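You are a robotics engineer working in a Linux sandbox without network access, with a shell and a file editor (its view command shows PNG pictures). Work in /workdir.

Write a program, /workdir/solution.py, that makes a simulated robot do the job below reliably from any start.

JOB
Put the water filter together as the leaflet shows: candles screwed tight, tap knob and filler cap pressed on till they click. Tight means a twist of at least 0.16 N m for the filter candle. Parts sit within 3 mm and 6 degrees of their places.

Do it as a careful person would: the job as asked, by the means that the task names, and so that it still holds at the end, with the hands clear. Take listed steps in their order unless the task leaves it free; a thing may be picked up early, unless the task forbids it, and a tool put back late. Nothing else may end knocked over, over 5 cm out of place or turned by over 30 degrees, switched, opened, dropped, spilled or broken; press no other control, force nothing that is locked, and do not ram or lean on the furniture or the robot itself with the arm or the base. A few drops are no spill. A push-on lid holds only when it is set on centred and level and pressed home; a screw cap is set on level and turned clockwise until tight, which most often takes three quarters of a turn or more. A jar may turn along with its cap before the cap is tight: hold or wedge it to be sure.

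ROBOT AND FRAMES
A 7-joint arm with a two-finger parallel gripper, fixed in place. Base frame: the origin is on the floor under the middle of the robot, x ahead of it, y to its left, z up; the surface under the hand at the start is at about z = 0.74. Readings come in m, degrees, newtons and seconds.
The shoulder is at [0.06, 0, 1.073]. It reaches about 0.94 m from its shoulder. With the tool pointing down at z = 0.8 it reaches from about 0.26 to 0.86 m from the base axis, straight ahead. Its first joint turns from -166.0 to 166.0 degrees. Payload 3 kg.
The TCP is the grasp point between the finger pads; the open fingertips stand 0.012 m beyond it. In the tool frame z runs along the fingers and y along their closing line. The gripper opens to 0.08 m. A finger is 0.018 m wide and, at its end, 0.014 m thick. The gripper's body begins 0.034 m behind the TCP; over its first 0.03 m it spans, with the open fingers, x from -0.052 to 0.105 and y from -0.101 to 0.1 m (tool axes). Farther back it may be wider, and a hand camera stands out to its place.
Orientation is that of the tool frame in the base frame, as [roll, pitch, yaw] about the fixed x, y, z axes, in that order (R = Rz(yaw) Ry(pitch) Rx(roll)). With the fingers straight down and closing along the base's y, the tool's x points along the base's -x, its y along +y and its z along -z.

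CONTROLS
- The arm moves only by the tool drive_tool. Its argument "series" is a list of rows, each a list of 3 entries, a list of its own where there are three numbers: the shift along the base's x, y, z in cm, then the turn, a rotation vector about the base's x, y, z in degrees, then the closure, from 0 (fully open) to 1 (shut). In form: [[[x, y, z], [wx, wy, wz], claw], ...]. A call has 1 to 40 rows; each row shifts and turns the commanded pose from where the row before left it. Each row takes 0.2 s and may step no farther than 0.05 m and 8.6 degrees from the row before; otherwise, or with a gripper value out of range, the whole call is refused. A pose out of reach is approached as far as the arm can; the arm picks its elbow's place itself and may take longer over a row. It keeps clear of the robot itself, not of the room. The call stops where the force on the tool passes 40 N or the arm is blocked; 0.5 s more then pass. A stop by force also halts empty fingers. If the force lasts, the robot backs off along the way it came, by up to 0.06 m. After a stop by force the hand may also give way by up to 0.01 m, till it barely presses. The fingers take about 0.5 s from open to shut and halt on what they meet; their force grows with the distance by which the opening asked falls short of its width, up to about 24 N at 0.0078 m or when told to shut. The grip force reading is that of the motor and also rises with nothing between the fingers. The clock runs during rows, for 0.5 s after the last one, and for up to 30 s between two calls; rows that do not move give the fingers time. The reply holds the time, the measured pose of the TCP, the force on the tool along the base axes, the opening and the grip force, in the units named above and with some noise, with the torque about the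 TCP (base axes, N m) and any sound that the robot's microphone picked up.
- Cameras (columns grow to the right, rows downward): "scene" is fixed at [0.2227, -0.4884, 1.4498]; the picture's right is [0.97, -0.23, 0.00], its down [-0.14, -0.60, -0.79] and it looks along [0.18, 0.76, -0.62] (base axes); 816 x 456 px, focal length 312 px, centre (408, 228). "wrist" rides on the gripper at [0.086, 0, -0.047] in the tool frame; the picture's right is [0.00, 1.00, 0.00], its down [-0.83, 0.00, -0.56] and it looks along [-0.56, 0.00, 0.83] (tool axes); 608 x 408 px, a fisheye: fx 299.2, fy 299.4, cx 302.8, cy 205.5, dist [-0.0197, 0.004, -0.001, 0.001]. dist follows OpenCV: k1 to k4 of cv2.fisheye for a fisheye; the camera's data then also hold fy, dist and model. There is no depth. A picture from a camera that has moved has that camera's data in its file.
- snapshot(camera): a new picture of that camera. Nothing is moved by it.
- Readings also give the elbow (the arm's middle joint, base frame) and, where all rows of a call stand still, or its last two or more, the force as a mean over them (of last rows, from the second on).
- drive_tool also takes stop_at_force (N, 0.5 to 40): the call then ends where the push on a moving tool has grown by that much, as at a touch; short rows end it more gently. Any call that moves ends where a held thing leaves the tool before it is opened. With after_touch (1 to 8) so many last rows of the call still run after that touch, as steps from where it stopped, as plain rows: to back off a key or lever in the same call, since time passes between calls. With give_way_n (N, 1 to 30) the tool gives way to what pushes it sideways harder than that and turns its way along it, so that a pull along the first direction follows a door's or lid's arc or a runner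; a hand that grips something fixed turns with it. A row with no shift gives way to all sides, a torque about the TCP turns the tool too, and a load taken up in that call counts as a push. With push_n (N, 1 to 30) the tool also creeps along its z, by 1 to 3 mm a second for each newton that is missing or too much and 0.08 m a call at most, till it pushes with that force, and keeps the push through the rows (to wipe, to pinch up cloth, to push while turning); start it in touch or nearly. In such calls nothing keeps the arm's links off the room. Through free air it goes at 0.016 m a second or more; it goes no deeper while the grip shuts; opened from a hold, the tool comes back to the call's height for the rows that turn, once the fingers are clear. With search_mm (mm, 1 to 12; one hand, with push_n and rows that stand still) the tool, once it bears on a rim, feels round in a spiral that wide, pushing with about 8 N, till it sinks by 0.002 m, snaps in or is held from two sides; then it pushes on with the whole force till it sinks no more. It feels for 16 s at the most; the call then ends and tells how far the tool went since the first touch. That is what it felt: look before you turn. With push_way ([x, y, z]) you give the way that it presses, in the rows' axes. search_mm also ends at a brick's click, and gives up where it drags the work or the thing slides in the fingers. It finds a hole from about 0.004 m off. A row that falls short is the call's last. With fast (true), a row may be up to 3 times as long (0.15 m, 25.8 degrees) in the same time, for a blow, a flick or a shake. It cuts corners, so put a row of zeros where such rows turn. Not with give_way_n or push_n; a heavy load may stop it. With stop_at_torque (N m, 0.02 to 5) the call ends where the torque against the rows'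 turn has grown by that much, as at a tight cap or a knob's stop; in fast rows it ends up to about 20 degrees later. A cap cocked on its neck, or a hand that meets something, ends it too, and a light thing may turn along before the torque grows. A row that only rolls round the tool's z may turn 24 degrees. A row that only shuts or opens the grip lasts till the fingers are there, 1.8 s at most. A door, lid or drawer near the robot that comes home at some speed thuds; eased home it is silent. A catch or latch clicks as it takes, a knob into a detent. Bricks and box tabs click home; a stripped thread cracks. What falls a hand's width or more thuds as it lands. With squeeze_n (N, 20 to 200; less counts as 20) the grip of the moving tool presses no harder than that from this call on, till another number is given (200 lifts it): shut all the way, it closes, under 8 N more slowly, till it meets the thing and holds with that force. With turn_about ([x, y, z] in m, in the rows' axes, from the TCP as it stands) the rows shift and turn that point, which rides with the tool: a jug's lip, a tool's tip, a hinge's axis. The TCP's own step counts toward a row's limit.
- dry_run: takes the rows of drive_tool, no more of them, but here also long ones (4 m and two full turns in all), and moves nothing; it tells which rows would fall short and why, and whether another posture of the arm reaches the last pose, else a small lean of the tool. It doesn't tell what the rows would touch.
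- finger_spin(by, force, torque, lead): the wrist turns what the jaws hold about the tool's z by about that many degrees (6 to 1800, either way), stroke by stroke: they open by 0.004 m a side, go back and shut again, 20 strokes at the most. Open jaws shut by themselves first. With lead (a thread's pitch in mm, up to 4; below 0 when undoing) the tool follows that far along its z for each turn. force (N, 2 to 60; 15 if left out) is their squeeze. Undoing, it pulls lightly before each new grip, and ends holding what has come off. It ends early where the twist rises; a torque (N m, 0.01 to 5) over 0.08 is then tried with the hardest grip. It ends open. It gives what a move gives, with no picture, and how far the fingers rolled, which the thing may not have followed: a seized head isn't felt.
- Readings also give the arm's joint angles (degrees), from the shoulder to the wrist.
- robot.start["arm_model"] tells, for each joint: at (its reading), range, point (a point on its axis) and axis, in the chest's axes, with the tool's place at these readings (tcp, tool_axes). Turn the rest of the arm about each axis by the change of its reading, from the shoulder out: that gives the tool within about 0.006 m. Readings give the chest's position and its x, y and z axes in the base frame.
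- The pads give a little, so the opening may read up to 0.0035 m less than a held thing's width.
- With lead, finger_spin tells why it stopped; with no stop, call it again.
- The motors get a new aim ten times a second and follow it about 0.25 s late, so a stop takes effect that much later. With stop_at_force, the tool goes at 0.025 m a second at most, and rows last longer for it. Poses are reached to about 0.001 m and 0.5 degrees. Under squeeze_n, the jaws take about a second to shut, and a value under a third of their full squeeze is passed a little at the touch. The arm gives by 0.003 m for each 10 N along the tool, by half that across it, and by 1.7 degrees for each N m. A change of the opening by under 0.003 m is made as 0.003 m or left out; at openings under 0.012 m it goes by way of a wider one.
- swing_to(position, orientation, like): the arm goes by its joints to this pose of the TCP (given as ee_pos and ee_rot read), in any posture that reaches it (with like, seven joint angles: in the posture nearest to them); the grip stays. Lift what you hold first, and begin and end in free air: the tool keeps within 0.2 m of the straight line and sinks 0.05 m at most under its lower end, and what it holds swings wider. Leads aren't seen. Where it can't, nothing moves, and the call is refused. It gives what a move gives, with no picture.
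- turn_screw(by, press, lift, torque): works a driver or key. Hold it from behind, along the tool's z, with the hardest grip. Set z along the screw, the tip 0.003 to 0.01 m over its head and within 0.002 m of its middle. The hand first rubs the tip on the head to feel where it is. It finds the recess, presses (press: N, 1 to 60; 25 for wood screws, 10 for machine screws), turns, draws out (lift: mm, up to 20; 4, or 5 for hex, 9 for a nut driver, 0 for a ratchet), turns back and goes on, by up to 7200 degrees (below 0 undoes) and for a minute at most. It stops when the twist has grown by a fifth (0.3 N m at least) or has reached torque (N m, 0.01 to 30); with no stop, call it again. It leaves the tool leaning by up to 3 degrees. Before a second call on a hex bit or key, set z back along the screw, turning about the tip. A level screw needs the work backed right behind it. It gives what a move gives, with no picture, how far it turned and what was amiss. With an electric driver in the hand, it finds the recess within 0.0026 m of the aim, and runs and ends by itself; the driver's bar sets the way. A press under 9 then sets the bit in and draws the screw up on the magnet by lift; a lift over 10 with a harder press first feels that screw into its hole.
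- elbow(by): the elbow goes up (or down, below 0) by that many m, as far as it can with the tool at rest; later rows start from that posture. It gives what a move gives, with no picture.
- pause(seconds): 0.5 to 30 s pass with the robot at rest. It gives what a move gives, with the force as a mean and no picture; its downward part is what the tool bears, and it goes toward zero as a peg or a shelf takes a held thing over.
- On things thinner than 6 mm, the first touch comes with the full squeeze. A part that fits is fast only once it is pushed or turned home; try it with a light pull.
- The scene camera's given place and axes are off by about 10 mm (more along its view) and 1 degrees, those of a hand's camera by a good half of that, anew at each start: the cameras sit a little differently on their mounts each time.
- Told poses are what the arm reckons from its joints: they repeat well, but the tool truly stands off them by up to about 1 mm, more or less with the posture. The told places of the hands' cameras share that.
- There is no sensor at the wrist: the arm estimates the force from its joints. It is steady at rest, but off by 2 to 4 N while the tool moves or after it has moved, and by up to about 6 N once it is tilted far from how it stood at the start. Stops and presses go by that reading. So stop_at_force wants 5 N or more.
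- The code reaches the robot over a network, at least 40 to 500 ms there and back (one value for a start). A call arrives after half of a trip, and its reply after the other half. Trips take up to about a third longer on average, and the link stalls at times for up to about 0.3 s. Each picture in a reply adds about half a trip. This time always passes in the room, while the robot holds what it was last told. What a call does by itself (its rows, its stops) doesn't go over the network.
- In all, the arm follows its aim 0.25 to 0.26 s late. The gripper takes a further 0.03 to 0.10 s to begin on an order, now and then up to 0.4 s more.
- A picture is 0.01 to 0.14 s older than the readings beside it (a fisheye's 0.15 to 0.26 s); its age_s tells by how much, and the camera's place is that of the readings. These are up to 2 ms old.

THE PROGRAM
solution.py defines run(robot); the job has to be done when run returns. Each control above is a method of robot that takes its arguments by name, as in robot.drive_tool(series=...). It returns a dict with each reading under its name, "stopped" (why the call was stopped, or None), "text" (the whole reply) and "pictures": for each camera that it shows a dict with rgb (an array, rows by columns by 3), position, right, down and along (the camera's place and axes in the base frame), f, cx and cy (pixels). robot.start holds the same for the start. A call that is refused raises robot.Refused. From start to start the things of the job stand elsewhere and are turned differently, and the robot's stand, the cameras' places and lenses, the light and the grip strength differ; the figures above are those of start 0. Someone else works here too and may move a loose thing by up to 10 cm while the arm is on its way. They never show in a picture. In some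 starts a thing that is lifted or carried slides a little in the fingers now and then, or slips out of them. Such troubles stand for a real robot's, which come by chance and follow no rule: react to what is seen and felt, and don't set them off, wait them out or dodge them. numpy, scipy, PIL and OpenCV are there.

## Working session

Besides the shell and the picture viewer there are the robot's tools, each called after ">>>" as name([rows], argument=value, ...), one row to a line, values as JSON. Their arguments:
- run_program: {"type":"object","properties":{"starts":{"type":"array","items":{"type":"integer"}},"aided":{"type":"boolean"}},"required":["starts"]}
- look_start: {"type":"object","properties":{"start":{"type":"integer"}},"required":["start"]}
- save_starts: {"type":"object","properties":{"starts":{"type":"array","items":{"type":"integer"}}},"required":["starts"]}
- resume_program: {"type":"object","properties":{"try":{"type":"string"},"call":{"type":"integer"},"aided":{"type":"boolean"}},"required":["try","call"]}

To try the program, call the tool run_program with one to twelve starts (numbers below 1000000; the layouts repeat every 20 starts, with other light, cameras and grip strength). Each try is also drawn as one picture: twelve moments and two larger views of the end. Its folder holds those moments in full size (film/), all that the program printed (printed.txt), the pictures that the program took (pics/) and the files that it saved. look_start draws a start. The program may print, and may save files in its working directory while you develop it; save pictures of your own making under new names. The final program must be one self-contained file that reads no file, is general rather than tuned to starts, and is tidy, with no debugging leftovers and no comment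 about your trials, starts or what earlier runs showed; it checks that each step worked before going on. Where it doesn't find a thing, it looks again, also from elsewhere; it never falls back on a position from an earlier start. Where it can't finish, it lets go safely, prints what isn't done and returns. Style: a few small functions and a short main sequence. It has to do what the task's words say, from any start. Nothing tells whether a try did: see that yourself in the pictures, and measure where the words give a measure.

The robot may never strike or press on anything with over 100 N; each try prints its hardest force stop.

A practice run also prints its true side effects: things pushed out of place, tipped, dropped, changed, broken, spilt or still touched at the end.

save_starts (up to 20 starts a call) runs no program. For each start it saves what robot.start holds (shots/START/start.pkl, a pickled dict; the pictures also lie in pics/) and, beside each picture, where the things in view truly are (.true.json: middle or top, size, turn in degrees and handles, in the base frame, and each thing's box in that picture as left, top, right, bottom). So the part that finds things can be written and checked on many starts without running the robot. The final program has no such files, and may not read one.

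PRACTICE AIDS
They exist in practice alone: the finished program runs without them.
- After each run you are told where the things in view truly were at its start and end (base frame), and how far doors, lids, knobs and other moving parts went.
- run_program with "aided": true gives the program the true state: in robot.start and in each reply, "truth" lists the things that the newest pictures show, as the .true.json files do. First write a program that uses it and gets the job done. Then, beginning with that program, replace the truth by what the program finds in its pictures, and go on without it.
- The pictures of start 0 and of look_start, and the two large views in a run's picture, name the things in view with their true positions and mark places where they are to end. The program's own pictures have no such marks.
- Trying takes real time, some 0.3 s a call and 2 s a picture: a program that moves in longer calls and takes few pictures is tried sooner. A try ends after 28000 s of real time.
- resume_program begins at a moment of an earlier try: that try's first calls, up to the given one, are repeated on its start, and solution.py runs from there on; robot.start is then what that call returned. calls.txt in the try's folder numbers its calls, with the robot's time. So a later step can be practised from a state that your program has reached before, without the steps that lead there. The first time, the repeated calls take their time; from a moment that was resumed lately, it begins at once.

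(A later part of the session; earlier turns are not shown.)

View /workdir/pics/m.png

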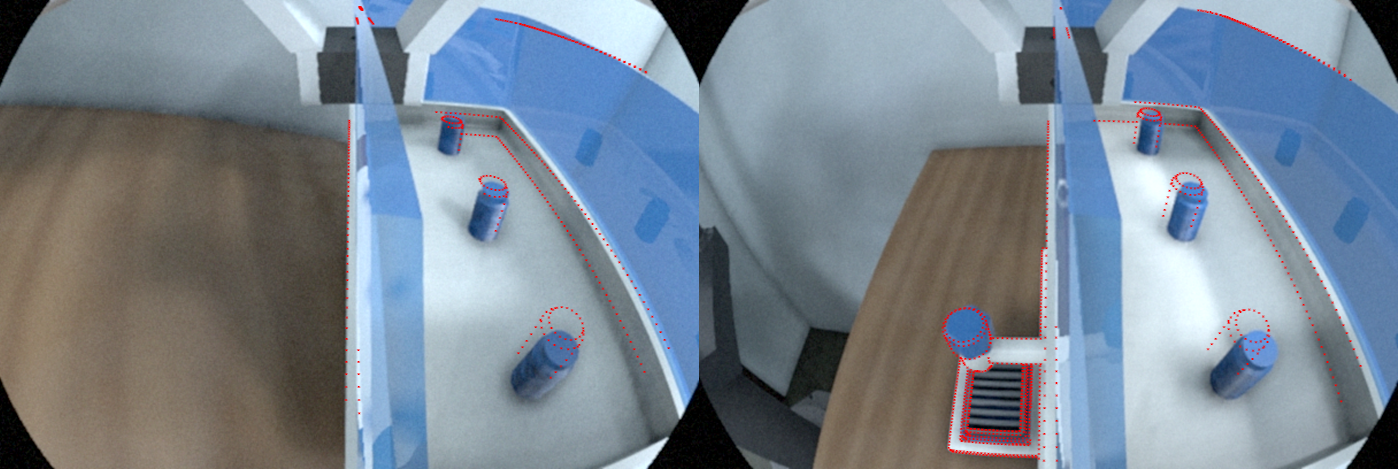

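```bash
cd /workdir; wc -l src/*.py; cat src/e_job.py
```

```text
  252 src/a_shapes.py
  378 src/b_sight.py
  146 src/c_arm.py
  266 src/d_plan.py
  437 src/e_job.py
   24 src/f_main.py
 1503 total


# ---------------------------------------------------------------- the robot at the bench

class Job:
    """The arm with its camera, what's known of the bench, and the part in the hand."""

    def __init__(self, robot):
        self.robot, self.arm = robot, Arm(robot)
        self.camera = Camera(self.arm.tool, robot.start["pictures"]["wrist"])
        self.home, self.site, self.bench = self.arm.tool, None, None
        self.held = self.hold = self.taken_from = None

    def look(self):
        return View(self.camera, self.robot.snapshot(camera="wrist")["pictures"]["wrist"], self.arm.reading)

    def boxes(self):
        """The hand and its load, as boxes in the tool frame."""
        boxes = hand_boxes(max(self.arm.opening, STROKE * (1 - self.arm.closure)))
        if self.held:
            load = carry(self.hold, self.held.kind.cloud)
            boxes = np.vstack([boxes, [[load.min(0), load.max(0)]]])
        return boxes

    def safe_height(self):
        """The tool's height at which hand and load pass over any loose part, wherever that has been put."""
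        tallest = max((thing.kind.box[1, 2] for thing in self.bench.loose if thing is not self.held), default=0)
        return self.site[2, 3] + tallest + self.boxes()[:, 1, 2].max() + 0.015

    def travel(self, goal):
        """Goes to the pose, over all that's in the way. On a short way a flat part is kept too low to turn over if it falls."""
        start, boxes, way = self.arm.aim, self.boxes(), norm((goal - self.arm.aim)[:2, 3])
        room, low = self.bench.room([self.held], start, goal), self.held and self.held.kind in (DISH, GRID) and way < 0.22
        lowest = max(start[2, 3], goal[2, 3], 0 if low or way < 0.015 else self.safe_height())
        for height in lowest + np.arange(0, 0.35, 0.015):
            route = [within_reach(nudged(end, Z * (height - end[2, 3]))) for end in (start, goal)]
            if all(room.clearance(tool, boxes) > (0.006 if low else 0.02) for tool in leg(*route, 0.1)):
                break
        self.arm.cross(*route, within_reach(goal))

    def visit(self, tool):
        """Goes with open fingers to the pose, or as far above it as keeps the hand clear."""
        self.arm.closure = 0
        while self.bench.room([], tool).clearance(within_reach(tool), hand_boxes(STROKE)) < 0.025:
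            tool = nudged(tool, Z * 0.02)
        self.travel(tool)

    def look_from(self, tool):
        self.visit(tool) if self.bench else self.arm.cross(tool)
        return self.look()


# ---------------------------------------------------------------- finding what stands where

BENCH = 0.74
SURE = 0.45
SURVEY = [((-210, -40, 270), 100, 0), ((-130, -60, 250), 5, -12), ((0, -170, 290), 90, 10),
          ((140, -110, 260), 175, 0), ((230, -130, 250), 90, -12), ((220, -130, 230), 20, 12)]


def survey_poses(site, sideways=0):
    yaw = bearing(site[:3, 0])
    return [facing(carry(site, np.add(place, [sideways, 0, 0]) * MM), yaw + heading, lean) for place, heading, lean in SURVEY]


def poses_round(place):
    outward = bearing(place - SHOULDER)
    return [facing([*place[:2], BENCH + 0.19], outward + turn) @ shift(20) for turn in (-60, 30, 120)]


def find_stand(job):
    start = bearing(job.home[:3, 3] - SHOULDER)
    for ahead in start, start - 45, start + 45:
        place = SHOULDER + 0.42 * spin(Z, ahead)[:3, 0] + 0.03 * Z
        views = [job.look_from(facing(place, ahead + turn, 10)) for turn in (-45, 0, 45)]
        area = pose([*SHOULDER[:2], BENCH], Z * (ahead - 90)) @ shift(y=550), 1.6, 0.8
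        stand, found = find(STAND, views, area, [], 4 * MM)
        note("stand", stand, found)
        if found > 0.35:
            return stand
    raise Trouble("the stand isn't in sight")


def calibrate(stand, views):
    """Finds the camera's mount from where each picture alone shows the stand."""
    for span, step in (27, 3), (9, 1.5):
        rows, misses = [np.diag([0, 0, 0.1, 0, 0, 0])], [np.zeros(6)]
        for view in views:
            seen = Thing(STAND, stand.frame)
            best_of(seen, [view], [], around(seen.frame, [(axis, span, step) for axis in (X, Y, Z)]))
            fit([seen], [view], [], np.array([20, 20, 20, 0.5, 0.5, 3]), (6, 4, 3))
            weight = match(seen, [view], []) ** 2
            rows.append(weight * np.c_[np.eye(3), -view.frame[:3, :3]])
            misses.append(weight * (seen.place - stand.place))
        change = np.linalg.lstsq(np.vstack(rows), np.concatenate(misses), rcond=None)[0]
        stand.frame = nudged(stand.frame, change[:3])
        views[0].camera.mount = views[0].camera.mount @ pose(change[3:])
        fit([stand], views, [], ON_BENCH, (6, 4, 3, 2), calibrate=True)


def survey(job):
    """Finds the stand, calibrates the camera on it, and finds every part."""
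    for _ in range(3):
        job.camera.mount = job.camera.told
        stand = find_stand(job)
        views = [job.look_from(tool) for tool in survey_poses(stand.frame)]
        calibrate(stand, views)
        note("calibrated %s" % np.round([match(stand, [view], []) for view in views], 2), stand, match(stand, views, []))
        if min(match(stand, [view], []) for view in views) > 0.25:
            break
    job.site, job.bench = stand.frame, Bench([stand], [])
    missing = take_stock(job, views, PARTS)
    fit(job.bench.things, views, job.bench.things, ON_BENCH, (3, 2, 1.5, 1.5), calibrate=True)
    job.site = stand.frame
    search(job, missing)
    job.bench = Bench([stand], job.bench.loose)


def take_stock(job, views, missing):
    """Brings the bench up to date from the pictures; returns the kinds of the parts that are still missing."""
    bench, area = job.bench, (job.site @ shift(30, -20), 1.04, 0.56)
    for thing in [thing for thing in bench.loose if in_view(thing, views, bench.things)]:
        if settle(thing, views, bench.things) < SURE:
            note("gone", thing, match(thing, views, bench.things))
            bench.loose.remove(thing)
            missing = [*missing, thing.kind]
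    unseen = []
    for kind in sorted(missing, key=[STAND, *PARTS].index):
        finder = find if kind is STAND or job.taken_from is None else find_again
        thing, found = finder(kind, views, area, bench.loose if kind is STAND else bench.things)
        note("found " + kind.name, thing, found)
        if found < SURE:
            unseen.append(kind)
        elif kind is STAND:
            bench.move_filter(thing.frame)
            fit(bench.built, views, bench.things, ON_BENCH)
        else:
            bench.loose.append(thing)
    return unseen


def search(job, missing, *first_rounds):
    """Looks from one round of poses after another until no part is missing."""
    for tools in [*first_rounds, *(survey_poses(job.site, sideways) for sideways in (50, -50, 0))]:
        if missing:
            missing = take_stock(job, [job.look_from(tool) for tool in tools], missing)
    if missing:
        raise Trouble(f"no {missing[0].name} is in sight")


def at_seat(job, thing, seat):
    """Looks for the part at its seat, where it may also lie askew; tells whether it's there."""
    things, views = job.bench.things, []
    for swing, tip in (0, 0), (40, 24 if thing.kind is WASHER else 8):
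        if swing:
            job.travel(nudged(job.arm.aim, turn=Z * swing * np.sign(45 - wrist_turn(job.arm.aim))))
        views.append(job.look())
        fits = []
        for frame in around(seat, turns=[(X, tip, 8), (Y, tip, 8)]):
            thing.frame = nudged(frame, Z * (seat[2, 3] - carry(frame, thing.kind.cloud)[:, 2].min()))
            best_of(thing, views, things, around(thing.frame, [(axis, 6 if tip else 3, 1.5) for axis in (X, Y, Z)]))
            fit([thing], views, things, FREE)
            fits.append((match(thing, views, things) - tilt(thing.frame) / 100, thing.frame))
        found, thing.frame = max(fits, key=lambda result: result[0])
        off = inv(seat) @ thing.frame
        note("seated %s %.1f" % ((off[:3, 3] / MM).round(1), tilt(off)), thing, found)
        if found > 0.52 and norm(off[:3, 3]) < 3 * MM and tilt(off) < 3:
            break
    return found > 0.4 and off[2, 3] > -4 * MM


def locate(job, thing, step):
    """Finds a part that has been let go, lost or moved: at the step's seat, or else on the bench."""
    place, seat = thing.place, job.bench.seat(step)
    if thing not in job.bench.loose:
        search(job, [STAND])
    elif thing.kind is not step.kind or norm((place - seat[:3, 3])[:2]) > 0.06 or not at_seat(job, thing, seat):
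        job.bench.loose.remove(thing)
        search(job, [thing.kind], poses_round(place))


# ---------------------------------------------------------------- taking a part

class Mishap(Exception):
    """A thing isn't where it was believed to be."""


def confirm(job, thing):
    """Looks whether the loose thing is still in its place, and fits it there; returns the picture."""
    view, before = job.look(), thing.frame
    others = [other for other in job.bench.things if other is not thing]
    if uncovered(thing, view, others) < 0.4:
        return view
    found, rival = settle(thing, [view], others), find(thing.kind, [view], (before, 0.3, 0.3), others)[1]
    note("confirm rival %.2f" % rival, thing, found)
    if found < max(0.33, rival - 0.15):
        thing.frame = before
        raise Mishap(thing)
    return view


def fit_load(thing, view, things):
    """Fits the held thing as it sat, or else as it sits after sliding down or swinging between the pads."""
    start, pinch, edges = thing.frame, view.tool @ shift(z=8), view.edges_of(thing, things)
    swivels = thing.kind is COVER  # it's held by its round neck
    doubt = np.array([1, 0.05, 1, 1, 2, 1 if swivels else 0.1])
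    fit([thing], [view], things, doubt, about=pinch)
    firm, thing.frame = thing.frame, start
    best_of(thing, [view], things, around(start, [(Z, 9, 1)], [(pinch[:3, 1], 9, 1), (Z, 8 * swivels, 1)], pinch[:3, 3]))
    fit([thing], [view], things, doubt, about=pinch)
    slid = gain(view, edges, firm, thing.frame)
    if slid < 0.05:
        thing.frame = firm
    note("load %d %.1f px %.2f" % (slid >= 0.05, drift(thing, view, start), slid), thing, match(thing, [view], things))
    return match(thing, [view], things)


def track_load(job, slack=2):
    """Looks whether the held part is still there, and whether it has slid by over `slack` pixels; returns the picture."""
    thing, view, things = job.held, job.look(), job.bench.things
    kept = thing.frame = view.tool @ job.hold
    if not job.arm.holds:
        job.held = None
        raise Mishap(thing)
    if len(view.edges_of(thing, things)) > 20 and fit_load(thing, view, things) < 0.25:
        raise Mishap(thing)
    if drift(thing, view, kept) > slack:
        job.hold = inv(view.tool) @ thing.frame
    return view


def approach(job, thing, grip):
    """Brings the open fingers round the thing, which is looked at from above and again from there."""
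    hover = nudged(thing.frame @ grip.entry, Z * 0.075)
    job.travel(nudged(hover, Z * max(job.safe_height() - hover[2, 3], 0)))
    above = confirm(job, thing)
    seen = thing.frame
    for _ in range(3):
        aimed = thing.frame
        arrived = job.arm.align(aimed @ grip.entry, 1 * MM)
        near = confirm(job, thing)
        if norm((thing.frame - seen)[:3, 3]) < 3 * MM:
            fit([thing], [above, near], job.bench.things, ON_BENCH, (2, 1.5))
            note("joint", thing, match(thing, [above, near], job.bench.things))
        if arrived and norm((thing.frame - aimed)[:3, 3]) < 1.5 * MM:
            return
    if not arrived:
        raise Mishap(thing)


def pick(job, thing, grip):
    arm = job.arm
    arm.closure = 1 - grip.opening / STROKE
    approach(job, thing, grip)
    arm.jaws(grip.squeeze)
    if not arm.holds or not -4.5 * MM < arm.opening - grip.width < 3 * MM:
        arm.jaws(grip.opening)
        raise Mishap(thing)
    miss = (inv(arm.tool) @ thing.frame @ grip.entry)[:3, 3]
    job.held, job.hold, job.taken_from = thing, pose(miss * [1, 0, 1]) @ inv(grip.tool), thing.frame
    arm.rise(0.03)
    track_load(job, slack=0)


# ---------------------------------------------------------------- putting a part in its place

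FEELS = [(0, 0), (0, 0), (1.3, 0), (-1.3, 0), (0, 1.3), (0, -1.3)]


def carry_over(job, seat, height):
    """Brings the held part over the seat, turned as suits the hand; returns the seat turned that way."""
    goal = job.bench.room([job.held], seat).best_release(job.held.kind, inv(job.hold), seat)[0]
    job.travel(nudged(goal, Z * height))
    return goal @ job.hold


def release(job):
    job.arm.jaws(max(job.arm.opening + 0.006, 0.015))
    job.held = None
    job.arm.rise(0.05)


def set_down(job, spot):
    spot = carry_over(job, spot, 0.04)
    with contextlib.suppress(Mishap):
        track_load(job)
    if job.held:
        job.arm.lower(nudged(spot @ inv(job.hold), -Z * 0.003), 5)
        job.held.frame = spot
    release(job)


def fit_base(base, view, things):
    """Fits a built-in part where it was, unless the picture clearly shows it a little way off."""
    edges = view.edges_of(base, things)
    fit([base], [view], things, STEADY)
    for span in (1.5, 6) if len(edges) > 40 else []:
        firm = base.frame
        if settle(base, [view], things, span) < 0.35 or gain(view, edges, firm, base.frame) < 0.15:
            base.frame = firm


def line_up(job, step, offset):
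    """Brings the held part over its base, to just above where it engages; returns the hand's pose for letting go."""
    base, things, view = job.bench.base(step), job.bench.things, track_load(job)
    fit_base(base, view, things)
    shown = [thing for thing in job.bench.built if len(view.edges_of(thing, things)) > 40]
    if shown and max(match(thing, [view], things) for thing in shown) < 0.3:
        raise Mishap(base)
    note("base", base, match(base, [view], things))
    for _ in range(3):
        goal, hold = nudged(job.bench.seat(step) @ offset @ inv(job.hold), Z * step.drop), job.hold
        job.arm.align(nudged(goal, Z * (step.rim + 0.002)), 0.4 * MM)
        track_load(job)
        if hold is job.hold:
            break
    return goal


def insert(job, step):
    """Lowers the held part into its seat. Where it catches it's pushed a little harder; off a rim it's lifted again."""
    arm, seat = job.arm, job.bench.seat(step)
    arm.clicked = False
    turn = pose(turn=turn_between(np.eye(4), inv(seat) @ carry_over(job, nudged(seat, Z * step.drop), step.rim + 0.027)))
    for feel in FEELS:
        goal = line_up(job, step, shift(*feel) @ turn)
        for force in 5, 10:
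            stopped = arm.creep(nudged(goal, -Z * (0.001 if step.drop else 0.005)), force)
            job.held.frame, left = arm.tool @ job.hold, (arm.tool - goal)[2, 3]
            note("in %s" % ((arm.tool - goal)[:3, 3] / MM).round(1), job.held, 0)
            if not stopped or left < (1.2 if step.drop else 2.5) * MM:
                return release(job)
            if left > step.rim - 2 * MM:
                break
        arm.move(nudged(goal, Z * (step.rim + 0.027)), speed=0.05)
    raise Mishap(job.bench.base(step))


def move_part(job, step):
    """Takes the step's part to its seat, or first sets aside what's in the way."""
    thing, grip, spot = job.bench.next_move(step)
    aside = spot is not None and not thing.fallen
    pick(job, thing, grip)
    insert(job, step) if spot is None else set_down(job, spot)
    confirm(job, thing) if aside else locate(job, thing, step)
    thing.aside = aside


def tip_back(job, tank, step):
    """Rolls a tank that lies on its side over its foot, until it drops upright."""
    start, *arc = job.bench.tipping_way(tank)
    job.arm.closure = 0
    job.travel(start)
    job.arm.move(*arc, stop_at_force=12)
    job.arm.rise(0.05)
    locate(job, tank, step)


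def put_in(job, step):
    """Goes on until a picture shows the step's part in its seat, finding again whatever has moved; returns the part."""
    bench = job.bench
    for _ in range(14):
        toppled = [thing for thing in bench.loose if thing.kind is UPPER and tilt(thing.frame) > 60]
        try:
            tip_back(job, *toppled, step) if toppled else move_part(job, step)
        except Mishap as mishap:
            note("MISHAP", mishap.args[0], 0)
            set_down(job, job.taken_from) if job.held else job.arm.rise(0.05)
            locate(job, *mishap.args, step)
        for thing in bench.loose:
            if bench.sits(thing, step):
                bench.build_in(thing, step)
                return thing
        if job.arm.bumps > 1:
            raise Trouble("the hand keeps meeting something")
    raise Trouble(f"the {step.kind.name} doesn't get into its seat")


# ---------------------------------------------------------------- pressing on and screwing tight

TIGHT = 0.26


def press(job, thing, tool, opening):
    """Pushes the thing down from this pose of the hand, harder at each try, until it has clicked."""
    arm = job.arm
    arm.closure = 1 - opening / STROKE
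    job.travel(nudged(tool, Z * 0.015))
    arm.align(tool, 0.7 * MM)
    for force in 16, 24, 32:
        arm.creep(nudged(tool, -Z * 0.02), force)
        arm.move(nudged(arm.tool, Z * 0.0005))
        if arm.clicked:
            break
    arm.rise(0.05, 0.03)
    if not arm.clicked:
        raise Trouble(f"the {thing.kind.name} doesn't click")
    thing.frame = thing.frame @ shift(z=-2)


def press_knob(job, knob):
    """One open finger presses the knob while the hand's body keeps the light tank from tipping."""
    tank = next(thing for thing in job.bench.built if thing.kind is LOWER)
    press(job, knob, tank.frame @ facing(np.array([0, -47, 73]) * MM, 180), STROKE)


def press_cap(job, cap):
    press(job, cap, facing(carry(cap.frame, Z * 0.045), bearing(-job.arm.tool[:3, 0])), 0)


def screw(job, candle):
    """Turns the candle down its stud until it takes the twist without turning on."""
    arm, tight = job.arm, False
    tool = job.bench.room([candle], candle.frame).best_release(CANDLE, GRIPS[CANDLE][0].tool, candle.frame)[0]
    arm.closure = 1 - 0.04 / STROKE
    job.travel(nudged(tool, Z * 0.03))
    arm.align(tool, 0.7 * MM)
    for _ in range(6):
        if not tight:
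            arm.take(job.robot.finger_spin(by=1440, force=24, torque=TIGHT, lead=1.6))
            reason = arm.reading["stopped"] or ""
            slips = re.search(r"at about ([\d.]+) N m", reason)
            tight = float(slips[1]) > 0.2 if slips else "twist" in reason and arm.reading["fingers rolled"] < 30
    release(job)
    home = nudged(candle.frame, -Z * THREAD)
    if not (tight and at_seat(job, candle, home) and (candle.frame - home)[2, 3] < THREAD / 2):
        raise Trouble("a filter candle doesn't get tight")
    candle.frame = home


def assemble(job, step):
    """Does one step of the leaflet. Pressing and screwing may shift the base in its own seat, so that is looked at again."""
    thing = put_in(job, step)
    fasten = {KNOB: press_knob, CANDLE: screw, CAP: press_cap}.get(step.kind)
    if fasten:
        fasten(job, thing)
        fit_base(job.bench.base(step), job.look(), job.bench.things)
```

```bash
cd /workdir; cat src/b_sight.py
```

```text
# ---------------------------------------------------------------- pictures

def camera_frame(picture):
    frame = pose(picture["position"])
    frame[:3, :3] = Rotation.from_matrix(np.array([picture[k] for k in ("right", "down", "along")]).T).as_matrix()
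    return frame


def lookup(image, pixels):
    flat = np.ascontiguousarray(pixels, np.float32).reshape(len(pixels), -1, 2)
    return cv2.remap(image, flat, None, cv2.INTER_LINEAR).reshape(pixels.shape[:-1] + image.shape[2:])


def edge_field(image):
    """Per pixel, a vector at twice the angle of the colour gradient; its length nears 1 on a clear edge."""
    gx, gy = cv2.Sobel(image, -1, 1, 0, scale=1 / 8), cv2.Sobel(image, -1, 0, 1, scale=1 / 8)
    field = np.dstack([(gx * gx - gy * gy).sum(2), 2 * (gx * gy).sum(2)])
    return field / ((gx * gx + gy * gy).sum(2) + (0.035 * (image.mean(2) + 25)) ** 2)[..., None]


def doubled(normals):
    return np.stack([normals[..., 0] ** 2 - normals[..., 1] ** 2, 2 * normals[..., 0] * normals[..., 1]], -1)


def colour_maps(image):
    red, green, blue = np.moveaxis(np.log(image + 8), 2, 0)
    light = image.mean(2) / np.percentile(image.mean(2), 99)
    plain = ramp(red - blue, 0.26, 0.14) * ramp(blue - red, 0.5, 0.35) * ramp(green - red, 0.35, 0.23)
    return {"blue": ramp(blue - red, 0.25, 0.45) * ramp(blue - green, 0.09, 0.21), "red": ramp(red - green, 0.55, 0.75),
            "green": ramp(green - red, 0.15, 0.35) * ramp(green - blue, 0.06, 0.2),
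            "white": plain * ramp(light, 0.35, 0.6), "grey": plain * ramp(light, 0.65, 0.5)}


class Camera:
    """Where the wrist camera sits on the tool, as told and as calibrated, and the gains that undo its colour cast."""

    def __init__(self, tool, picture):
        self.told = inv(tool) @ camera_frame(picture)
        self.mount = self.told.copy()
        light = picture["rgb"].mean(2)
        white = np.median(picture["rgb"][light >= np.percentile(light, 97)], 0)
        self.gains = white.mean() / white


class View:
    """A wrist picture, with the tool's pose when it was taken."""

    def __init__(self, camera, picture, reading):
        self.camera, self.lens, self.opening = camera, picture, reading["opening"]
        self.tool = camera_frame(picture) @ inv(camera.told)
        self.tool[:3, 3] = reading["ee_pos"]
        self.image = cv2.GaussianBlur(np.float32(picture["rgb"] * camera.gains), (0, 0), 0.7)
        self.field, self.colours = edge_field(self.image), colour_maps(self.image)

    @property
    def frame(self):
        return self.tool @ self.camera.mount

    def project(self, points):
        x, y, z = np.moveaxis(carry(inv(self.frame), points), -1, 0)
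        radius = np.hypot(x, y) + 1e-12
        angle = np.minimum(np.arctan2(radius, z), 1.5)
        scale = angle * np.polyval([*self.lens["dist"][::-1], 1], angle * angle) / radius
        return np.stack([self.lens["f"] * scale * x + self.lens["cx"], self.lens["fy"] * scale * y + self.lens["cy"]], -1)

    def shows(self, points):
        """Which points lie within the lens's circle and the picture, not right before the lens, and not behind the hand."""
        pixels, seen = self.project(points), norm(points - self.frame[:3, 3], axis=1) > 0.07
        seen &= (pixels > 5).all(1) & (pixels < np.array(self.image.shape[1::-1]) - 6).all(1)
        seen &= norm(pixels - [self.lens["cx"], self.lens["cy"]], axis=1) < 0.985 * self.lens["f"]
        local = carry(inv(self.tool), points)
        for box in hand_boxes(self.opening)[:5] + np.array([[-MM], [MM]]):
            _, enter, leave = crossing(box, local, self.camera.mount[:3, 3])
            seen &= leave <= enter
        return seen

    def stray(self, colour, things):
        """The map of a colour, less what these things account for."""
        image = self.colours[colour].copy()
        for thing in things:
            if colour in (thing.kind.colour, "grey"):
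                cv2.fillConvexPoly(image, cv2.convexHull(np.int32(self.project(thing.cloud()))), 0)
        return image

    def edges_of(self, thing, others):
        """The thing's edge samples that this picture should show."""
        eye = carry(inv(thing.frame), self.frame[:3, 3])
        points, _, left, right = np.moveaxis(thing.kind.edges, 1, 0)
        front = [((eye - points) * side).sum(1) > 0 for side in (left, right)]
        edges = thing.kind.edges[(front[0] != front[1]) | front[0] & ((left * right).sum(1) < 0.9)]
        points = carry(thing.frame, edges[:, 0] + 0.6 * MM * unit(edges[:, 2] + edges[:, 3]))
        seen = self.shows(points)
        for cover in [thing, *(other for other in others if other is not thing)]:
            back = inv(cover.frame)
            for shell in cover.kind.shells:
                if seen.any() and not shell.clear:
                    seen[seen] = ~shell.hides(carry(back, points[seen]), carry(back, self.frame[:3, 3]))
        return edges[seen]

    def trace(self, frame, edges):
        """Points, their pixels, the edges' normals there, and how a point's shift moves it along that normal."""
        points, tangents = carry(frame, edges[:, 0]), edges[:, 1] @ frame[:3, :3].T
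        pixels = self.project(points)
        normals = unit(self.project(points + 1e-4 * tangents) - pixels)[:, ::-1] * [-1, 1]
        across = unit(np.cross(points - self.frame[:3, 3], tangents))
        scale = ((self.project(points + 1e-4 * across) - pixels) * normals).sum(1) / 1e-4
        return points, pixels, normals, across * scale[:, None]

    def nearest_edges(self, pixels, normals, reach):
        """How far along each normal the picture's edge lies, and how clear that edge is."""
        steps = np.arange(-reach - 1, reach + 1.1, 0.5)
        lines = pixels[:, None] + normals[:, None] * steps[:, None]
        colours = sum(lookup(self.image, lines + side * normals[:, None, ::-1] * [-1, 1]) for side in (-1, 0, 1)) / 3
        slope = norm(colours[:, 2:] - colours[:, :-2], axis=2)
        before, middle, after = slope[:, :-2], slope[:, 1:-1], slope[:, 2:]
        merit = np.sqrt(middle) * (middle >= before) * (middle > after) * np.exp(-(steps[2:-2] / reach) ** 2)
        best = np.arange(len(pixels)), merit.argmax(1)
        bend = np.minimum(before[best] - 2 * middle[best] + after[best], -1e-6)
        offsets = steps[2:-2][best[1]] + np.clip(0.25 * (before[best] - after[best]) / bend, -0.25, 0.25)
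        return offsets, ramp(middle[best] / (colours[:, 2:-2][best].mean(1) + 20), 0.03, 0.11) * (merit[best] > 0)


# ---------------------------------------------------------------- fitting shapes to pictures

ON_BENCH = np.array([20, 20, 0.01, 0.01, 0.01, 20])
STEADY = np.array([0.3, 0.3, 0.01, 0.01, 0.01, 0.2])
FREE = np.array([3, 3, 3, 4, 4, 4])
MOUNT_DOUBT = np.array([5, 5, 5, 0.6, 0.6, 0.6])
STEP = np.array([MM] * 3 + [np.pi / 180] * 3)


def stiffness(thing, doubt, about):
    """How strongly a fit holds the thing where it is, if it may move by `doubt` (mm and degrees) in the frame `about`."""
    motion = block_diag(about[:3, :3].T, about[:3, :3].T)
    motion[:3, 3:] = about[:3, :3].T @ np.cross(np.eye(3), about[:3, 3] - thing.place).T * STEP[3] / MM
    own_axis = np.r_[0, 0, 0, thing.frame[:3, 2]] * (0 if thing.kind.period else 1e3)
    return motion.T / doubt ** 2 @ motion + np.outer(own_axis, own_axis)


def fit(things, views, others, doubt, reaches=(4, 3, 2, 1.5), about=None, calibrate=False):
    """Moves the things until their edges match. With `calibrate`, the camera's mount and the bench's height are fitted too."""
    size = 6 * len(things)
    prior = block_diag(*(stiffness(thing, doubt, pose(thing.place) if about is None else about) for thing in things),
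                       np.diag(np.r_[MOUNT_DOUBT, 10] ** -2 * (1 if calibrate else 1e8)))
    moved = np.zeros(size + 7)
    seen = [[view.edges_of(thing, others) for view in views] for thing in things]
    for reach in reaches:
        blocks = [edge_equations(thing, view, edges, reach, 6 * k, size)
                  for k, thing in enumerate(things) for view, edges in zip(views, seen[k]) if len(edges)]
        if not blocks:
            return
        rows, offsets, clarity = (np.concatenate(part) for part in zip(*blocks))
        step = np.zeros(size + 7)
        for _ in range(6):
            weights = 0.3 * clarity / (1 + ((offsets - rows @ step) / (0.3 * reach)) ** 2)
            step = np.linalg.solve(rows.T @ (rows * weights[:, None]) + prior, rows.T @ (weights * offsets) - prior @ moved)
        moved += step
        for k, thing in enumerate(things):
            thing.frame = nudged(thing.frame, (step[6 * k:6 * k + 3] + step[-1] * Z) * MM, step[6 * k + 3:6 * k + 6])
        if calibrate:
            views[0].camera.mount = views[0].camera.mount @ pose(step[size:size + 3] * MM, step[size + 3:size + 6])


def edge_equations(thing, view, edges, reach, column, size):
    points, pixels, normals, rate = view.trace(thing.frame, edges)
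    rows = np.zeros((len(edges), size + 7))
    rows[:, column:column + 6] = np.c_[rate, np.cross(points - thing.place, rate)] * STEP
    axes = view.frame[:3, :3]
    rows[:, size:size + 6] = -np.c_[rate @ axes, np.cross(points - view.frame[:3, 3], rate) @ axes] * STEP
    rows[:, -1] = rate[:, 2] * MM
    return (rows, *view.nearest_edges(pixels, normals, reach))


def best_of(thing, views, others, frames):
    """Puts the thing at that one of the frames where its edges meet the most edges in the pictures."""
    frames, merit = np.array(frames), np.zeros(len(frames))
    for view in views:
        edges = view.edges_of(thing, others)
        if len(edges):
            thinned = edges[::len(edges) // 200 + 1]
            normals = view.trace(thing.frame, thinned)[2]
            pixels = view.project(carry(frames, thinned[:, 0]))
            merit += len(edges) * (lookup(view.field, pixels) * doubled(normals)).sum(2).mean(1)
    thing.frame = frames[merit.argmax()]


def around(frame, moves=(), turns=(), pivot=None):
    """All frames got by shifts (axis, span in mm, step) and turns (axis, span in degrees, step) about the pivot."""
    def sums(spans):
        ranges = [np.outer(np.arange(-(span // step), span // step + 1) * step, axis) for axis, span, step in spans]
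        return np.array([sum(choice, np.zeros(3)) for choice in itertools.product(*ranges)])
    centre = pose(frame[:3, 3] if pivot is None else pivot)
    turned = np.array([centre @ pose(turn=turn) @ inv(centre) @ frame for turn in sums(turns)])
    frames = np.tile(turned, (len(sums(moves)), 1, 1))
    frames[:, :3, 3] += np.repeat(sums(moves), len(turned), 0) * MM
    return frames


def face_points(kind, share):
    z, inner, outer = kind.face
    points, out = kind.shells[0].outline(inner + share * (outer - inner))
    return np.c_[points, np.full(len(points), z)], out


def hits(view, frame, edges):
    """0 to 1 for each edge sample: whether the picture has an edge there, running the same way."""
    _, pixels, normals, _ = view.trace(frame, edges)
    offsets, clarity = view.nearest_edges(pixels, normals, 2)
    along = ramp((lookup(view.field, pixels) * doubled(normals)).sum(1), 0.1, 0.4)
    return along * (clarity > 0) * ramp(np.abs(offsets), 1.5, 0.8)


def gain(view, edges, old, new):
    """How much better the edges match at the new frame than at the old, judged where the two differ."""
    _, pixels, normals, _ = view.trace(old, edges)
    apart = np.abs(((view.trace(new, edges)[1] - pixels) * normals).sum(1)) > 1.5
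    return (hits(view, new, edges) - hits(view, old, edges))[apart].sum() / (apart.sum() + 10)


def match(thing, views, others):
    """0 to 1: how well the thing's edges and colour show in the pictures, where it's believed to be."""
    found, tints = [], []
    points = thing.cloud()[::5] if thing.fallen else carry(thing.frame, face_points(thing.kind, 0.5)[0])
    for view in views:
        edges = view.edges_of(thing, others)
        if len(edges):
            found.extend(hits(view, thing.frame, edges))
        if len(edges) > 20 and view.shows(points).any():
            tints.extend(lookup(view.colours[thing.kind.colour], view.project(points[view.shows(points)])))
    return np.mean(found) * ramp(np.mean(tints or [1]), 0, 0.35) if len(found) > 20 else 0.0


def drift(thing, view, frame):
    """By how many pixels the thing's edges stand off from where they'd be at that frame."""
    points = thing.kind.edges[:, 0]
    return norm(view.project(carry(thing.frame, points)) - view.project(carry(frame, points)), axis=1).mean()


def uncovered(thing, view, others):
    """The share of the thing's edges that the other things don't hide."""
    return len(view.edges_of(thing, others)) / (len(view.edges_of(thing, [])) + 1)


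def in_view(thing, views, others, near=0.35):
    """Whether one of the pictures should show most of the thing, and from near by."""
    points = carry(thing.frame, face_points(thing.kind, 0.5)[0])
    return any(view.shows(points).mean() > 0.7 and norm(thing.place - view.frame[:3, 3]) < near
               and uncovered(thing, view, others) > 0.7 for view in views)


def settle(thing, views, others, span=6):
    """Fits a thing that stands level within `span` mm of where it's believed to be; returns the match."""
    turns = [(Z, 6, 1.5)] if thing.kind.period else []
    best_of(thing, views, others, around(thing.frame, [(X, span, 1.5), (Y, span, 1.5)], turns))
    fit([thing], views, others, ON_BENCH)
    return match(thing, views, others)


# ---------------------------------------------------------------- finding parts on the bench

def plan_view(views, area, cell, z, colour, known=()):
    """Colour and edge maps of the level z, fused from the pictures, over an area (frame, width, depth)."""
    frame, width, depth = area
    x, y = np.meshgrid(np.arange(-width / 2, width / 2, cell), np.arange(-depth / 2, depth / 2, cell))
    points = carry(frame, np.dstack([x, y, np.full_like(x, z)]))
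    total, count = 0, 0
    for view in views:
        pixels, coarse = view.project(points), points[::4, ::4]
        seen = view.shows(coarse.reshape(-1, 3)).reshape(coarse.shape[:2]).astype(np.uint8)
        seen = cv2.resize(cv2.erode(seen, np.ones((3, 3))), x.shape[::-1])
        weight = (seen / norm(points - view.frame[:3, 3], axis=2) ** 2)[..., None]
        layers = np.dstack([lookup(view.stray(colour, known), pixels), edge_field(lookup(view.image, pixels))])
        total, count = total + weight * layers, count + weight
    return points, np.float32(total / (count + 1))


def peaks(merit, count, apart):
    """Row and column of the highest peaks, that many cells apart."""
    for _ in range(count):
        row, column = np.unravel_index(merit.argmax(), merit.shape)
        if merit[row, column] > 0.02:
            yield row, column
        cv2.circle(merit, (int(column), int(row)), int(apart), 0, -1)


def candidates(kind, views, area, cell):
    """The frames where the kind's face shows best."""
    points, layers = plan_view(views, area, cell, kind.face[0], kind.colour)
    (rim, out), face = face_points(kind, 1), np.vstack([face_points(kind, share)[0] for share in (0.3, 0.5, 0.7)])
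    half = int(norm(rim[:, :2], axis=1).max() / cell) + 2

    def response(layer, turn, spots, weights):
        kernel = np.zeros((2 * half + 1,) * 2, np.float32)
        cells = np.round(carry(turn, spots) / cell).astype(int) + half
        np.add.at(kernel, (cells[:, 1], cells[:, 0]), weights / len(spots))
        return cv2.filter2D(layers[..., layer], -1, cv2.GaussianBlur(kernel, (3, 3), 0.7), borderType=cv2.BORDER_CONSTANT)

    turns, merit = [spin(Z, yaw) for yaw in (range(-90, 90, 3) if kind.period else [0])], []
    for turn in turns:
        angles = doubled(out @ turn[:2, :2].T)
        edge = response(1, turn, rim, angles[:, 0]) + response(2, turn, rim, angles[:, 1])
        merit.append(np.maximum(edge, 0) * np.minimum(response(0, turn, face, 1), 0.6))
    turn_at = np.argmax(merit, 0)
    for peak in peaks(np.max(merit, 0), 20, 0.012 / cell):
        frame = area[0] @ turns[turn_at[peak]]
        frame[:3, 3] = points[peak] - kind.face[0] * Z
        yield frame


def overlaps(a, b):
    def enters(thing, other):
        shell = other.kind.shells[0]
        return beyond(carry(inv(other.frame), thing.cloud())[:, :2], shell.core).min() < shell.profile[:, 0].max() - 6 * MM
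    return norm((a.place - b.place)[:2]) < 0.01 or enters(a, b) or enters(b, a)


def find(kind, views, area, others, cell=2 * MM):
    """The best match for one more thing of this kind on the bench, and how good that is."""
    best, best_match = None, 0
    things = (Thing(kind, frame) for frame in candidates(kind, views, area, cell))
    free = (thing for thing in things if not any(overlaps(thing, other) for other in others))
    for thing in itertools.islice(free, 4):
        found = settle(thing, views, others)
        if found > best_match and any(uncovered(thing, view, others) > 0.55 for view in views):
            best, best_match = thing, found
    return best, best_match


def fallen_candidates(kind, views, area, others):
    """The frames where a part that has fallen over, or onto another, would best cover the stray patches of its colour."""
    points, layers = plan_view(views, area, 4 * MM, 0.02, kind.colour, others)
    patches = cv2.GaussianBlur(layers[..., 0], (0, 0), 2) - cv2.GaussianBlur(layers[..., 0], (0, 0), 7)
    maps = [cv2.GaussianBlur(view.stray(kind.colour, others), (0, 0), 2) for view in views]
    lies = [(spin(Y, tip), -0.02) for tip in LIES[kind]] + [(spin(X, 90), -0.02) if kind.period else (np.eye(4), 0.011)]
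    for peak, (lie, level) in itertools.product(peaks(patches, 3, 10), lies):
        guesses = []
        for yaw in range(0, 360, 15) if round(tilt(lie)) % 180 or kind.period else [0]:
            frames = around(rested(kind, spin(Z, yaw) @ lie, points[peak] + level * Z), [(X, 36, 3), (Y, 36, 3)])
            spots = carry(frames, kind.cloud[::len(kind.cloud) // 50])
            merit = sum(lookup(image, view.project(spots)).mean(1) for view, image in zip(views, maps))
            guesses.append((merit.max(), frames[merit.argmax()]))
        for _, frame in sorted(guesses, key=lambda guess: -guess[0])[:8]:
            yield frame, [(X, 4, 1), (Y, 4, 1)]


def leaning_candidates(kind, views, area):
    """The frames where an oblong part might lean on something, or lie rolled over, round the places where its face shows best."""
    for level in itertools.islice(candidates(kind, views, area, 2 * MM), 3):
        for flip in {DISH: (0, 180), UPPER: (0, 90, -90)}.get(kind, [0]):
            for frame in around(level @ spin(X, flip), turns=[(X, 24, 12), (Y, 24, 12)]):
                yield rested(kind, frame, carry(level, [*kind.box.mean(0)[:2], 0.006])), [(X, 10, 2), (Y, 10, 2), (Z, 6, 3)]


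def find_fallen(kind, views, area, others):
    """The best match for a part that has fallen over or leans on something, and how good that is."""
    results = []
    for frame, moves in itertools.chain(fallen_candidates(kind, views, area, others) if kind in LIES else [],
                                        leaning_candidates(kind, views, area) if kind.period else []):
        thing = Thing(kind, frame)
        best_of(thing, views, others, around(frame, moves, [(Z, 8, 4)], thing.middle))
        fit([thing], views, others, FREE, about=pose(thing.middle))
        if in_view(thing, views, others, near=0.4):
            results.append((thing, match(thing, views, others)))
    return max(results, key=lambda result: result[1] - tilt(result[0].frame) / 1500, default=(None, 0))


def find_again(kind, views, area, others):
    """The best match for a part that has been lost and may lie any way, and how good that is."""
    thing, found = find(kind, views, area, others)
    if found < 0.75:
        fallen, better = find_fallen(kind, views, area, others)
        thing, found = (fallen, better) if better > max(found + 0.08, 0.55) else (thing, found)
    if thing and kind is GRID:  # its outline is the same either way up
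        thing.frame = max(thing.frame, thing.frame @ shift(z=19) @ spin(X, 180),
                          key=lambda frame: match(Thing(BARS, frame), views, others))
    return thing, found
```

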